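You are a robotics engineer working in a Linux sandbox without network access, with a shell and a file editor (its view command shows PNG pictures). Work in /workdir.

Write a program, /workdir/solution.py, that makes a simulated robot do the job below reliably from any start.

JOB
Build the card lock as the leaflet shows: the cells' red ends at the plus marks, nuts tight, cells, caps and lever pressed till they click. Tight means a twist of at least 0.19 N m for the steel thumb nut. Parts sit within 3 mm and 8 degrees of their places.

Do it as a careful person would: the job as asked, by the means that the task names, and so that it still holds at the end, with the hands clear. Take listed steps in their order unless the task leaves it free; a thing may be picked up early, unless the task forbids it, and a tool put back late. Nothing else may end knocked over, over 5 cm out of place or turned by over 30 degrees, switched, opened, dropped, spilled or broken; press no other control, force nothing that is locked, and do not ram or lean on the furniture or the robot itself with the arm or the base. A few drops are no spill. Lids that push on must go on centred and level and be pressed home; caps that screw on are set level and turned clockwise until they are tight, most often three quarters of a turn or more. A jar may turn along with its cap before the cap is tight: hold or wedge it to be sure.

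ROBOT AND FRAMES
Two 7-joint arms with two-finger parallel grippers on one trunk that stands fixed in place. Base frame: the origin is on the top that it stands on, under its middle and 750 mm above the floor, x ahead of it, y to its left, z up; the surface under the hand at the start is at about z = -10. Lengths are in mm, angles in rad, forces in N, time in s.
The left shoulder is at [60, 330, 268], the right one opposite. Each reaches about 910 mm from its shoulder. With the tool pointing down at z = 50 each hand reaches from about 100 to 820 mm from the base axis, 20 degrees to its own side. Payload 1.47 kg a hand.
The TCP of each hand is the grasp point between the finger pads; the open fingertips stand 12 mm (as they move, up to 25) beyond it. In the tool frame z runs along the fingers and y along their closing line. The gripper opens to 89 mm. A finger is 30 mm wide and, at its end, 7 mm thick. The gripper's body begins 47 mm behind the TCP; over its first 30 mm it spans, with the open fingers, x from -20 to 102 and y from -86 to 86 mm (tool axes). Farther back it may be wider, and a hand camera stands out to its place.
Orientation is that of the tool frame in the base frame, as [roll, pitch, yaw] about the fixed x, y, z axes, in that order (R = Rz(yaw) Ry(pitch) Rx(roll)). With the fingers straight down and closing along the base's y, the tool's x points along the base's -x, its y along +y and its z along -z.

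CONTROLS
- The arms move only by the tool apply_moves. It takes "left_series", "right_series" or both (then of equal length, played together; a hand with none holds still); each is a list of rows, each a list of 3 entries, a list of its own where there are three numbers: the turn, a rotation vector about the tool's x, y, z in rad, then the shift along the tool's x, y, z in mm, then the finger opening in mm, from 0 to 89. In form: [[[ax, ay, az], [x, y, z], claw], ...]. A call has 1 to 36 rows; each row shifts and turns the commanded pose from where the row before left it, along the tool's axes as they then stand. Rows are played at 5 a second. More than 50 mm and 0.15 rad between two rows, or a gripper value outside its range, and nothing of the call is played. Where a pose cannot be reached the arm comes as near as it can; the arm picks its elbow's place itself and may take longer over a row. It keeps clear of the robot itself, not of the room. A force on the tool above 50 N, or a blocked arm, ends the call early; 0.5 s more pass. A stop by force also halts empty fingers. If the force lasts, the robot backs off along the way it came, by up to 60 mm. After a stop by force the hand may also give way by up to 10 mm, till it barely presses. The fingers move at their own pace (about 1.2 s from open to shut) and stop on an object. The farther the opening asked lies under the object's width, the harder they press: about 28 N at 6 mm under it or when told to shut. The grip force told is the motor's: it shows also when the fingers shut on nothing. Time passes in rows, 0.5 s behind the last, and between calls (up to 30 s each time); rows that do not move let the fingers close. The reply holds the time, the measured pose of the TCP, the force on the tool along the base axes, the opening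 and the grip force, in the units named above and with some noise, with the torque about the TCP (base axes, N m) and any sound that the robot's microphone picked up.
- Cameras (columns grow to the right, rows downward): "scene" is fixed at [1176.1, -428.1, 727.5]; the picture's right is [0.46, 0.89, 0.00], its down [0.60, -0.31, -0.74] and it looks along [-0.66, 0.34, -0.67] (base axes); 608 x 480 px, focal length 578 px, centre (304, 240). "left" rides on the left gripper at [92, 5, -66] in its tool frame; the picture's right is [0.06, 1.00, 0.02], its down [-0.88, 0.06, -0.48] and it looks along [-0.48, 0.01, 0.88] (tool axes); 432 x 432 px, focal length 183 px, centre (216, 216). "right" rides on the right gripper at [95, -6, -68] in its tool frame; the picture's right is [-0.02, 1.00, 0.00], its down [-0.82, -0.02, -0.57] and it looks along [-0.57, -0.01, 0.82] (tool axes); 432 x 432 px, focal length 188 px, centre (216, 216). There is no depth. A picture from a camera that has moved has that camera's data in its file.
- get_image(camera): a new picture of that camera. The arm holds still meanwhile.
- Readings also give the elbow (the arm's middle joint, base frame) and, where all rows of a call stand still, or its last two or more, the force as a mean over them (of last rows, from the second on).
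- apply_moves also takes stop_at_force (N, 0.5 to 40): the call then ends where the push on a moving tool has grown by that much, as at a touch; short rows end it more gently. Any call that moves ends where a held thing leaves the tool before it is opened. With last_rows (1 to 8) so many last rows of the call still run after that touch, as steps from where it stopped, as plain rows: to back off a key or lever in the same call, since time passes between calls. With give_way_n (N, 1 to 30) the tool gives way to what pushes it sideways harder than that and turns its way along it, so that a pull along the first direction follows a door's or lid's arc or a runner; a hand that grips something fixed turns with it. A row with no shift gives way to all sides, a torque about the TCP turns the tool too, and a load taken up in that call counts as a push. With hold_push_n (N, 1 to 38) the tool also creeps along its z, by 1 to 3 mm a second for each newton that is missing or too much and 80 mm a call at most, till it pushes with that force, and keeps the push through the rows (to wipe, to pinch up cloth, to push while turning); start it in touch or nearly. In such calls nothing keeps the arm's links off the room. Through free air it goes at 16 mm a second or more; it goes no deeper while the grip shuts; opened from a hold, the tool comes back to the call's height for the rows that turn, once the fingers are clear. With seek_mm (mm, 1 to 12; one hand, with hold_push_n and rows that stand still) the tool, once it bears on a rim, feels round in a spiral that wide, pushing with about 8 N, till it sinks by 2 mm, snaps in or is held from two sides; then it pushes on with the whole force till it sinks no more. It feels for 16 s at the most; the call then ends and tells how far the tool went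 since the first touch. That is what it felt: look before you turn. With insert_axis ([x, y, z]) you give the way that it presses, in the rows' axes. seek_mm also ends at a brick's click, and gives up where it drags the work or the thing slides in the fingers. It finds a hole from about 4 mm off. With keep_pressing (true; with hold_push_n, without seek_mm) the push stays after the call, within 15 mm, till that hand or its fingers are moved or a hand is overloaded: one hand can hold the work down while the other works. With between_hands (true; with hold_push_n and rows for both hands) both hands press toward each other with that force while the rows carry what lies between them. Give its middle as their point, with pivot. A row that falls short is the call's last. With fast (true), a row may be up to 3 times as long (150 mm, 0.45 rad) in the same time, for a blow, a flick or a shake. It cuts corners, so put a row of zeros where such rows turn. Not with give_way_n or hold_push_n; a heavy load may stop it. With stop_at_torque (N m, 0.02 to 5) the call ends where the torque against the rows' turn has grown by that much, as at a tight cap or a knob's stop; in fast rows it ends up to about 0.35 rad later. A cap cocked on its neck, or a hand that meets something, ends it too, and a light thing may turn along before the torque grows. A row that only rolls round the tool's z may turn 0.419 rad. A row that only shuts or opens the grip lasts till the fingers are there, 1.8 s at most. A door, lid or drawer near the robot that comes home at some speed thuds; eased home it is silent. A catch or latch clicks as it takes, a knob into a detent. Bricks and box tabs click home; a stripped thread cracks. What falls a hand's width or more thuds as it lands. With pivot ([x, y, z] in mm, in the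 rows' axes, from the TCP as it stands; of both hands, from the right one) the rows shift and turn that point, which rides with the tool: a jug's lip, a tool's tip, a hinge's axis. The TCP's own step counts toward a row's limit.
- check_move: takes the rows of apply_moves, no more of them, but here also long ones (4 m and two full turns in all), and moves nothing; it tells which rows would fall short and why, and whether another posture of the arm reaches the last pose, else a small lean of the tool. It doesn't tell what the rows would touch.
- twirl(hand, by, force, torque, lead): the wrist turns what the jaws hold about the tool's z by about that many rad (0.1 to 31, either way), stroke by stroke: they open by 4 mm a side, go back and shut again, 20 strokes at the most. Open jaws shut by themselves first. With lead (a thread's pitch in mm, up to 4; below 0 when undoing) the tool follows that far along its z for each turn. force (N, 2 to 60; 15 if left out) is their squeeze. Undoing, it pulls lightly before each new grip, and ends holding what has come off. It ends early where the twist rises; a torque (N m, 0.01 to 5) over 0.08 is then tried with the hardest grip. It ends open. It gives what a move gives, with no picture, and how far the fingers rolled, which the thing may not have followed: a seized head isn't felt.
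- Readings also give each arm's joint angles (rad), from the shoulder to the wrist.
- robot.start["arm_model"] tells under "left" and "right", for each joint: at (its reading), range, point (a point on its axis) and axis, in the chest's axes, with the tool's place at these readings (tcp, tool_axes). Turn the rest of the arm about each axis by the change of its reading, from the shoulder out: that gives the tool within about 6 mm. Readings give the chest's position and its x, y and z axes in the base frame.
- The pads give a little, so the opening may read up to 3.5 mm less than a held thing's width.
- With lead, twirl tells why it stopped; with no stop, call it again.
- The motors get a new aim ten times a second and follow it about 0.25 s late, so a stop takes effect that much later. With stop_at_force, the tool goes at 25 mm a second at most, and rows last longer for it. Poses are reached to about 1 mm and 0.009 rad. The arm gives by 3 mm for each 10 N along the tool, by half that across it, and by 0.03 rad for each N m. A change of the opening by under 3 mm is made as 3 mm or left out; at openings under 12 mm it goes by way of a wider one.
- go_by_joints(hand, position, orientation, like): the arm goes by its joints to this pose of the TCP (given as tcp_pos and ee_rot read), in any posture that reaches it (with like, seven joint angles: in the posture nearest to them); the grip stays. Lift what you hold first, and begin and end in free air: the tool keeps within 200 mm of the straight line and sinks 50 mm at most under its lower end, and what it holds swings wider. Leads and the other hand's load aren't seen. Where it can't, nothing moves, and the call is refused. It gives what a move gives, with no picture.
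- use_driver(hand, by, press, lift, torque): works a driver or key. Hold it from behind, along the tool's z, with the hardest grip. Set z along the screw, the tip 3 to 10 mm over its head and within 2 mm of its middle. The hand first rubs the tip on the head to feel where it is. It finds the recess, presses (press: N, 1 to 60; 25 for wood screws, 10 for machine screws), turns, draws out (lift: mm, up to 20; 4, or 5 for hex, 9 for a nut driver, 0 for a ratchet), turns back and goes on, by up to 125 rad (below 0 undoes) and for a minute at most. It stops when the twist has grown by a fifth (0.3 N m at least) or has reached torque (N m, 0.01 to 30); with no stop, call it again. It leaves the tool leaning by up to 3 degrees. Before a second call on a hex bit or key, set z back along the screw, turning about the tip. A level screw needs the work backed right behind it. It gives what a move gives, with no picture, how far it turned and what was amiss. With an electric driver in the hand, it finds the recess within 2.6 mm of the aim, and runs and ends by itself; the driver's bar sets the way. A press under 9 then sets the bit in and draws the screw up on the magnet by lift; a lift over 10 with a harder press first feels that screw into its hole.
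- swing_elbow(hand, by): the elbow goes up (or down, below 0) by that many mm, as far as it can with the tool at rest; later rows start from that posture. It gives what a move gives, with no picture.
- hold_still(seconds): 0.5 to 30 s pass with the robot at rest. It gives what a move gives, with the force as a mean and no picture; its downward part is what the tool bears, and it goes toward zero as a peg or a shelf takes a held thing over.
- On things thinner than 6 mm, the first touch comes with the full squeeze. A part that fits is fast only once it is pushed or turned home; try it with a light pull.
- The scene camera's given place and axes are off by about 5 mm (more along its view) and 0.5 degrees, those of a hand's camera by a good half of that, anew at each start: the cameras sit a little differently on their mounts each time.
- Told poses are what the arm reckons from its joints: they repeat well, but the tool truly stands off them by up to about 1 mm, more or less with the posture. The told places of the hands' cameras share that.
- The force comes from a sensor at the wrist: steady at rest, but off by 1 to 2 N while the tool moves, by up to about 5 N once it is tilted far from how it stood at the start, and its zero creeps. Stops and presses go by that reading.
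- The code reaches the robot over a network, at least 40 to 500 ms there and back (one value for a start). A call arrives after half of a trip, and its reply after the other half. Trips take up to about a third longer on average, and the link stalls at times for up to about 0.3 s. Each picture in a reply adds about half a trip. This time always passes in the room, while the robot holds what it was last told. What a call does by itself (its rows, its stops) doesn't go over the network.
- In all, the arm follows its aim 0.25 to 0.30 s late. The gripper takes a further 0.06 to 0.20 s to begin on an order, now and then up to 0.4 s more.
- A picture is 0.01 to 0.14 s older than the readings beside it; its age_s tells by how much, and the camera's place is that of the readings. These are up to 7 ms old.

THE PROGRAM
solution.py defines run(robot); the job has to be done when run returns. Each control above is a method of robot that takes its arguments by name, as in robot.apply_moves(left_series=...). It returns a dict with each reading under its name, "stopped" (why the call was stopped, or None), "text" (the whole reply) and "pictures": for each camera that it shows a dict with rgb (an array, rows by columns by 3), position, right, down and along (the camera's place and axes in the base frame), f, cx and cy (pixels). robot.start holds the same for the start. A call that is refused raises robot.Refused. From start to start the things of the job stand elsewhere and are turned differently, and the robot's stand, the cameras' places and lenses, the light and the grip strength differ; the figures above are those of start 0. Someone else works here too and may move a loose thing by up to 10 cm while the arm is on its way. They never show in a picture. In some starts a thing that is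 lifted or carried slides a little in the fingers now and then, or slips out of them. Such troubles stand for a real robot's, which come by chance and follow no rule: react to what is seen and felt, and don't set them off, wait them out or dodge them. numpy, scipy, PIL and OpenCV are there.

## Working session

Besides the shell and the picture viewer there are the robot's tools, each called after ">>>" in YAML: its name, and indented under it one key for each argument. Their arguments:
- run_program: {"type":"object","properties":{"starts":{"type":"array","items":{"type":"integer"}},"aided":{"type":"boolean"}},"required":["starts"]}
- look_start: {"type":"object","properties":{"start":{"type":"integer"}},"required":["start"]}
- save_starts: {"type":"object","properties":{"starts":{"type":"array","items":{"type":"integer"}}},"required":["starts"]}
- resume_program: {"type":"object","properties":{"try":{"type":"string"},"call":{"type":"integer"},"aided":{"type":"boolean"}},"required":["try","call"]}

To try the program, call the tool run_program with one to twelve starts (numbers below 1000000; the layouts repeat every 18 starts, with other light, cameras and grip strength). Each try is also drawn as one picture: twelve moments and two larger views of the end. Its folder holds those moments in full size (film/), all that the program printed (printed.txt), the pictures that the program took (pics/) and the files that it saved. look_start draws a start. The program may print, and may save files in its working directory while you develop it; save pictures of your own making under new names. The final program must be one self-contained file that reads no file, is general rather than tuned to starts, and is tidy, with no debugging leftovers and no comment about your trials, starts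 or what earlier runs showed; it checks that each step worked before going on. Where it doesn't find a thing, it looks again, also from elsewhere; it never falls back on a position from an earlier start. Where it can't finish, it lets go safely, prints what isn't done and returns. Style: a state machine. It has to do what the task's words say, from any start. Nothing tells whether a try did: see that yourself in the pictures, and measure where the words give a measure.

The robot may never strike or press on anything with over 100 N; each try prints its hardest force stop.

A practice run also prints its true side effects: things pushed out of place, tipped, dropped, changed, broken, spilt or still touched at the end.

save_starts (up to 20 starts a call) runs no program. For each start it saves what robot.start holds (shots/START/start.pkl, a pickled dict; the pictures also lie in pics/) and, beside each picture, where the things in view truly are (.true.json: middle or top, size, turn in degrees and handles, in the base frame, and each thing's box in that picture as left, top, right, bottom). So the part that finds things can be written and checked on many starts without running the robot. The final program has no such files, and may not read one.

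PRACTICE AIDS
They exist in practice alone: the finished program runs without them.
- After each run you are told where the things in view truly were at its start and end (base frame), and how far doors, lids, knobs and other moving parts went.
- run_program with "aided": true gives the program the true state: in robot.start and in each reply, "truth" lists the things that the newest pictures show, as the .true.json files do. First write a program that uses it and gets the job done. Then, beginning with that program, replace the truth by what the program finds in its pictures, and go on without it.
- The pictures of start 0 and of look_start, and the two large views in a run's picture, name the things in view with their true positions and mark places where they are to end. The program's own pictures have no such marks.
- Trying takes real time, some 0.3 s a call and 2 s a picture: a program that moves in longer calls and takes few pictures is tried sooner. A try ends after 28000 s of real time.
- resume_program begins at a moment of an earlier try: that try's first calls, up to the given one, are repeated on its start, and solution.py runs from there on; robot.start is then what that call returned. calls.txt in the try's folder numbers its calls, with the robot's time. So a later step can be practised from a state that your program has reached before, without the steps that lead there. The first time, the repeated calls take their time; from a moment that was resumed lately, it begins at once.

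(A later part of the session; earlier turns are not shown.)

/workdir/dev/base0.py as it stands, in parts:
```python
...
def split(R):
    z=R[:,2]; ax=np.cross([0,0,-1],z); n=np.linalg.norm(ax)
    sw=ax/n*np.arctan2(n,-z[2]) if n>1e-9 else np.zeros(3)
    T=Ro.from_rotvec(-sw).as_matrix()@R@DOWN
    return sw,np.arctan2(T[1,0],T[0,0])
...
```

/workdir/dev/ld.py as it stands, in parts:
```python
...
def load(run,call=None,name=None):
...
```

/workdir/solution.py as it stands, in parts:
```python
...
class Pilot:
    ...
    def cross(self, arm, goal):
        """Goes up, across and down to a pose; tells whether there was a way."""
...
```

>>> run_program:
  starts: [245,246,247,248,249,252]

```text
start 245: the program ran to its end; ended at 2246 s after 1094 calls; force stops 0; side effects: none; picture: runs/064_start245/film.png
truly, at the start (base frame, mm): square spindle middle [449.0, -199.0, 29.0], turned -1.0 degrees; clutch motor middle [349.0, -89.0, 14.0], turned 171.0 degrees; reader circuit middle [425.0, -224.0, 11.0], turned -81.0 degrees; bronze lock cover middle [235.0, 93.0, 18.0], turned 96.0 degrees; lock cell middle [419.0, 407.0, 10.0], turned 96.0 degrees; lock cell middle [428.0, 324.0, 10.0], turned -84.0 degrees; lock cell middle [341.0, 393.0, 10.0], turned -88.0 degrees; lock cell middle [371.0, 334.0, 10.0], turned 92.0 degrees; steel thumb nut middle [269.0, 456.0, -1.0], turned 124.0 degrees; steel thumb nut middle [280.0, 278.0, 11.0], turned 67.0 degrees; round reader cap middle [472.0, 153.0, 10.0], turned 136.0 degrees; green signal lens middle [149.0, 202.0, -1.0], turned 155.0 degrees; door lever middle [200.0, -144.0, 13.0], turned -179.0 degrees; card lock leaflet middle [635.0, 62.0, 115.0], turned -85.0 degrees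; lock chassis middle [377.0, 107.0, 41.0], turned -84.0 degrees; card lock board middle [333.0, 103.0, 11.0], turned -84.0 degrees
truly, at the end (base frame, mm): bronze lock cover middle [376.0, 108.0, 48.0], turned -84.0 degrees; steel thumb nut middle [364.0, 235.0, 70.0], turned -179.0 degrees; steel thumb nut middle [390.0, -21.0, 70.0], turned 58.0 degrees; round reader cap middle [378.0, 88.0, 66.0], turned -130.0 degrees; green signal lens middle [374.0, 127.0, 66.0], turned -91.0 degrees; door lever middle [340.0, 6.0, 85.0], turned -85.0 degrees
Setback: the left hand did not arrive: stopped in row 10 (left hand): the held thing left the tool; the commanded pose is now the measured one.
The lock is built.

start 246: the program ran to its end; ended at 2614 s after 1144 calls; force stops 0; side effects: none; picture: runs/064_start246/film.png
truly, at the start (base frame, mm): spring cassette middle [206.0, 231.0, 12.0], turned -179.0 degrees; square spindle middle [486.0, -276.0, 29.0], turned 172.0 degrees; clutch motor middle [453.0, -223.0, 15.0], turned 12.0 degrees; reader circuit middle [372.0, -318.0, 12.0], turned 68.0 degrees; bronze lock cover middle [192.0, -28.0, 19.0], turned 89.0 degrees; lock cell middle [425.0, 268.0, 11.0], turned 95.0 degrees; lock cell middle [409.0, 197.0, 11.0], turned -83.0 degrees; lock cell middle [370.0, 272.0, 11.0], turned 88.0 degrees; lock cell middle [375.0, 183.0, 11.0], turned 95.0 degrees; steel thumb nut middle [305.0, 333.0, 0.0], turned -107.0 degrees; steel thumb nut middle [309.0, 186.0, 12.0], turned -17.0 degrees; round reader cap middle [336.0, -227.0, 11.0], turned -85.0 degrees; green signal lens middle [169.0, 152.0, 11.0], turned -41.0 degrees; door lever middle [267.0, -281.0, 15.0], turned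 162.0 degrees; card lock leaflet middle [623.0, 31.0, 125.0], turned -90.0 degrees; lock chassis middle [381.0, -21.0, 41.0], turned -85.0 degrees
truly, at the end (base frame, mm): bronze lock cover middle [382.0, -22.0, 47.0], turned -85.0 degrees; steel thumb nut middle [393.0, -145.0, 68.0], turned -21.0 degrees; steel thumb nut middle [371.0, 103.0, 68.0], turned 65.0 degrees; round reader cap middle [383.0, -41.0, 65.0], turned 82.0 degrees; green signal lens middle [380.0, -3.0, 65.0], turned -87.0 degrees; door lever middle [344.0, -120.0, 83.0], turned -85.0 degrees
Setback: the right hand did not arrive: stopped in row 36 (right hand): the held thing left the tool; the commanded pose is now the measured one.
The lock is built.

start 247: the program ran to its end; ended at 2502 s after 1147 calls; force stops 0; side effects: none; picture: runs/064_start247/film.png
truly, at the start (base frame, mm): spring cassette middle [492.0, -235.0, 18.0], turned -3.0 degrees; square spindle middle [468.0, -311.0, 34.0], turned -28.0 degrees; clutch motor middle [489.0, -79.0, 20.0], turned 95.0 degrees; reader circuit middle [373.0, -357.0, 13.0], turned -135.0 degrees; bronze lock cover middle [188.0, -163.0, 19.0], turned -93.0 degrees; lock cell middle [485.0, 259.0, 17.0], turned 79.0 degrees; lock cell middle [452.0, 195.0, 17.0], turned -87.0 degrees; lock cell middle [395.0, 248.0, 17.0], turned 97.0 degrees; lock cell middle [413.0, 188.0, 17.0], turned -84.0 degrees; steel thumb nut middle [359.0, 324.0, 10.0], turned 39.0 degrees; steel thumb nut middle [363.0, 203.0, 17.0], turned 29.0 degrees; round reader cap middle [296.0, 347.0, 6.0], turned 57.0 degrees; green signal lens middle [283.0, 149.0, 17.0], turned 114.0 degrees; door lever middle [288.0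, -269.0, 20.0], turned 154.0 degrees; lock chassis middle [408.0, -11.0, 46.0], turned -88.0 degrees; card lock board middle [366.0, -13.0, 17.0], turned -88.0 degrees
truly, at the end (base frame, mm): bronze lock cover middle [408.0, -12.0, 52.0], turned -88.0 degrees; steel thumb nut middle [413.0, -132.0, 73.0], turned -73.0 degrees; steel thumb nut middle [403.0, 110.0, 73.0], turned 94.0 degrees; round reader cap middle [409.0, -30.0, 70.0], turned -119.0 degrees; green signal lens middle [407.0, 7.0, 70.0], turned 98.0 degrees; door lever middle [367.0, -106.0, 87.0], turned -88.0 degrees
Setback: the left hand did not arrive: stopped in row 2 (left hand): the held thing left the tool; the commanded pose is now the measured one.
Setback: the right hand did not arrive: stopped in row 14 (right hand): the held thing left the tool; the commanded pose is now the measured one.
Setback: the nut is not where it was seen.
The lock is built.

start 248: the program ran to its end; ended at 2234 s after 1066 calls; force stops 0; side effects: none; picture: runs/064_start248/film.png
truly, at the start (base frame, mm): spring cassette middle [253.0, 236.0, 14.0], turned 30.0 degrees; square spindle middle [500.0, -305.0, 31.0], turned -176.0 degrees; clutch motor middle [501.0, -29.0, 17.0], turned -129.0 degrees; reader circuit middle [374.0, -382.0, 3.0], turned -87.0 degrees; bronze lock cover middle [282.0, -33.0, 20.0], turned -86.0 degrees; lock cell middle [441.0, 258.0, 13.0], turned 98.0 degrees; lock cell middle [443.0, 181.0, 13.0], turned -92.0 degrees; lock cell middle [402.0, 257.0, 13.0], turned -85.0 degrees; lock cell middle [410.0, 173.0, 13.0], turned 96.0 degrees; steel thumb nut middle [284.0, 279.0, 14.0], turned 141.0 degrees; steel thumb nut middle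 [316.0, 158.0, 14.0], turned -48.0 degrees; round reader cap middle [518.0, 49.0, 13.0], turned -11.0 degrees; green signal lens middle [199.0, -135.0, 2.0], turned -106.0 degrees; door lever middle [289.0, -255.0, 16.0], turned 108.0 degrees; lock chassis middle [416.0, -21.0, 42.0], turned -85.0 degrees; card lock board middle [374.0, -24.0, 14.0], turned -85.0 degrees
truly, at the end (base frame, mm): bronze lock cover middle [415.0, -20.0, 48.0], turned -86.0 degrees; steel thumb nut middle [404.0, 101.0, 69.0], turned 25.0 degrees; steel thumb nut middle [424.0, -140.0, 69.0], turned 133.0 degrees; round reader cap middle [416.0, -38.0, 66.0], turned -29.0 degrees; green signal lens middle [413.0, -2.0, 66.0], turned -152.0 degrees; door lever middle [378.0, -116.0, 83.0], turned -85.0 degrees
Setback: the right hand did not arrive: stopped in row 4 (right hand): the held thing left the tool; the commanded pose is now the measured one.
The lock is built.

start 249: the program ran to its end; ended at 2274 s after 1033 calls; force stops 0; side effects: none; picture: runs/064_start249/film.png
truly, at the start (base frame, mm): spring cassette middle [501.0, -33.0, 13.0], turned 50.0 degrees; square spindle middle [415.0, -248.0, 33.0], turned 137.0 degrees; clutch motor middle [406.0, -181.0, 19.0], turned 160.0 degrees; reader circuit middle [342.0, -299.0, 12.0], turned -77.0 degrees; bronze lock cover middle [172.0, 103.0, 20.0], turned 71.0 degrees; lock cell middle [467.0, 328.0, 15.0], turned -85.0 degrees; lock cell middle [465.0, 254.0, 15.0], turned -94.0 degrees; lock cell middle [413.0, 305.0, 15.0], turned 89.0 degrees; lock cell middle [407.0, 242.0, 15.0], turned 87.0 degrees; steel thumb nut middle [390.0, 407.0, 4.0], turned 24.0 degrees; steel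 thumb nut middle [362.0, 226.0, 16.0], turned -159.0 degrees; round reader cap middle [259.0, 327.0, 15.0], turned -22.0 degrees; green signal lens middle [219.0, 354.0, 15.0], turned 106.0 degrees; door lever middle [231.0, -181.0, 18.0], turned 20.0 degrees; lock chassis middle [384.0, 44.0, 44.0], turned -93.0 degrees; card lock leaflet middle [646.0, 85.0, 123.0], turned -93.0 degrees
truly, at the end (base frame, mm): bronze lock cover middle [385.0, 44.0, 50.0], turned -93.0 degrees; steel thumb nut middle [379.0, -77.0, 71.0], turned 110.0 degrees; steel thumb nut middle [392.0, 165.0, 71.0], turned -126.0 degrees; round reader cap middle [384.0, 26.0, 68.0], turned 90.0 degrees; green signal lens middle [386.0, 63.0, 68.0], turned 34.0 degrees; door lever middle [336.0, -47.0, 86.0], turned -91.0 degrees
The lock is built.

start 252: the program ran to its end; ended at 2108 s after 1011 calls; force stops 0; side effects: none; picture: runs/064_start252/film.png
truly, at the start (base frame, mm): spring cassette middle [290.0, -158.0, 10.0], turned 70.0 degrees; square spindle middle [859.0, 107.0, 28.0], turned -176.0 degrees; clutch motor middle [502.0, 132.0, 13.0], turned 29.0 degrees; reader circuit middle [829.0, 37.0, 10.0], turned 35.0 degrees; bronze lock cover middle [618.0, -135.0, 17.0], turned 155.0 degrees; lock cell middle [268.0, 76.0, 9.0], turned 11.0 degrees; lock cell middle [337.0, 106.0, 9.0], turned 180.0 degrees; lock cell middle [274.0, 43.0, 9.0], turned -177.0 degrees; lock cell middle [357.0, 47.0, 9.0], turned -177.0 degrees; steel thumb nut middle [306.0, -28.0, 10.0], turned -69.0 degrees; steel thumb nut middle [363.0, -18.0, 10.0], turned -21.0 degrees; round reader cap middle [632.0, 140.0, 9.0], turned 72.0 degrees; green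 signal lens middle [385.0, -150.0, 9.0], turned -6.0 degrees; door lever middle [862.0, -80.0, 13.0], turned -55.0 degrees; card lock leaflet middle [581.0, 300.0, 120.0], turned 3.0 degrees; lock chassis middle [568.0, 45.0, 40.0], turned 3.0 degrees
truly, at the end (base frame, mm): bronze lock cover middle [569.0, 46.0, 46.0], turned 3.0 degrees; steel thumb nut middle [697.0, 52.0, 68.0], turned 167.0 degrees; steel thumb nut middle [440.0, 39.0, 68.0], turned 35.0 degrees; round reader cap middle [588.0, 47.0, 65.0], turned 55.0 degrees; green signal lens middle [549.0, 45.0, 65.0], turned -27.0 degrees; door lever middle [669.0, 4.0, 84.0], turned 3.0 degrees
The lock is built.
```

```bash
cd /workdir && export OMP_NUM_THREADS=1 && cmp solution.py v/final_063.py && cmp solution.py runs/064_start252/solution.py && echo same && cat > /tmp/k.py <<'EOF'
import glob,json,cv2,numpy as np
A='063:229:408,-12,52,-87.7 063:237:410,-23.5,53,-87.2 063:239:378,48,51,-91.7 063:240:382.5,-9,46,-96.5 063:241:423,-45,50,-89.3 063:242:416,-4,47,-95 063:243:394,41,52,-95.6 063:244:410,53,50,-85.3 064:245:376.5,107.5,48,-84.2 064:246:382,-21.5,47,-85 064:247:408,-11.5,52,-87.7 064:248:414.5,-20,48,-85.5 064:249:385,44,50,-93 064:252:569,46,46,3'.split()
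rows=[]
for a in A:
    run,s,p=a.split(':'); x,y,z,yaw=map(float,p.split(',')); yaw=np.radians(yaw); ex=np.array([np.cos(yaw),np.sin(yaw),0]); ey=np.cross([0,0,1],ex)
    F=[f for f in sorted(glob.glob(f'/workdir/runs/{run}_start{s}/pics/*.png'),key=lambda f:int(f.split('/')[-1].split('_')[0])) if 'scene' not in f]
    def ortho(f,x0,x1,h,k=2.2,w=30,far=200):
        c=json.load(open(f[:-3]+'json')); U,V=np.meshgrid(np.arange(x0,x1,1/k),np.arange(w,-w,-1/k))
        P=np.array([x,y,z+h])+U[...,None]*ex+V[...,None]*ey-c['position']; d=P@c['along']
        if d.min()<20 or np.linalg.norm(P.mean((0,1)))>far: return None
        return cv2.remap(cv2.imread(f),np.float32(c['cx']+c['f']*(P@c['right'])/d),np.float32(c['cy']+c['f']*(P@c['down'])/d),cv2.INTER_CUBIC)
    def hue(o,lo,hi):
        if o is None: return 0
        H=cv2.cvtColor(o,cv2.COLOR_BGR2HSV); return np.mean((H[...,0]>=lo)&(H[...,0]<=hi)&(H[...,1]>80)&(H[...,2]>30))
    n1=max(n for n,f in enumerate(F) if min(hue(ortho(f,-115,-88,-5,1,20),90,120),hue(ortho(f,-60,-33,-5,1,20),90,120))>.4)
    n2=max(n for n,f in enumerate(F) if hue(ortho(f,0,42,-6,1,18),55,90)>.3 and hue(ortho(f,82,110,3,1,14,175),12,30)>.45)
    im=np.hstack([ortho(F[n1],-125,0,-5,far=300),ortho(F[n2],-5,140,-2,far=300)])
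    im=np.uint8(255*(im/255)**.7); cv2.putText(im,s,(2,14),0,.5,(0,255,255),2); rows.append(im)
cv2.imwrite('/workdir/v/a.png',np.hstack([np.vstack(rows[:7]),np.vstack(rows[7:])]))
EOF
python /tmp/k.py; grep -c -E "left the (tool|hand)" runs/06[34]_*/printed.txt | tr '\n' ' '
```

```text
same
runs/063_start229/printed.txt:0 runs/063_start237/printed.txt:2 runs/063_start239/printed.txt:0 runs/063_start240/printed.txt:0 runs/063_start241/printed.txt:2 runs/063_start242/printed.txt:0 runs/063_start243/printed.txt:0 runs/063_start244/printed.txt:0 runs/064_start245/printed.txt:1 runs/064_start246/printed.txt:1 runs/064_start247/printed.txt:2 runs/064_start248/printed.txt:1 runs/064_start249/printed.txt:0 runs/064_start252/printed.txt:0 
```

View /workdir/v/a.png

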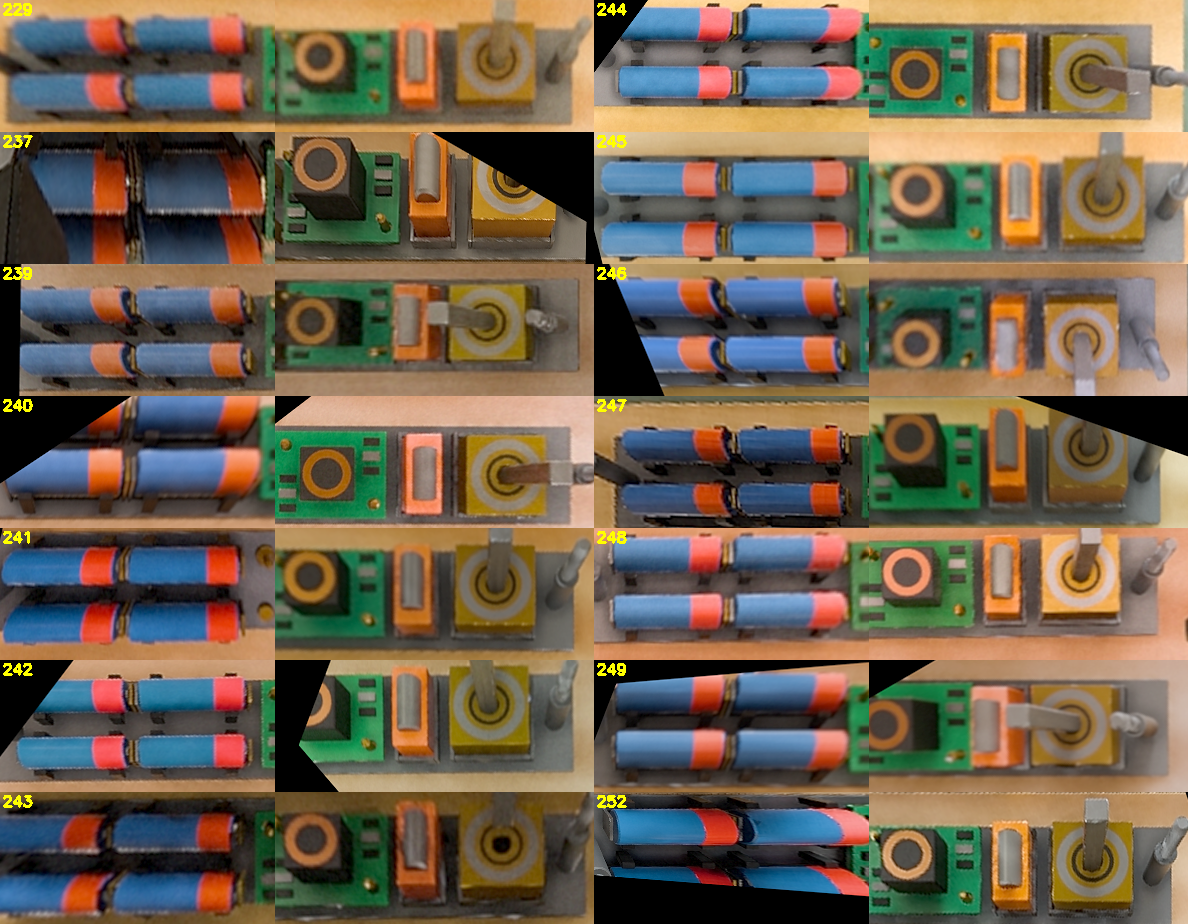

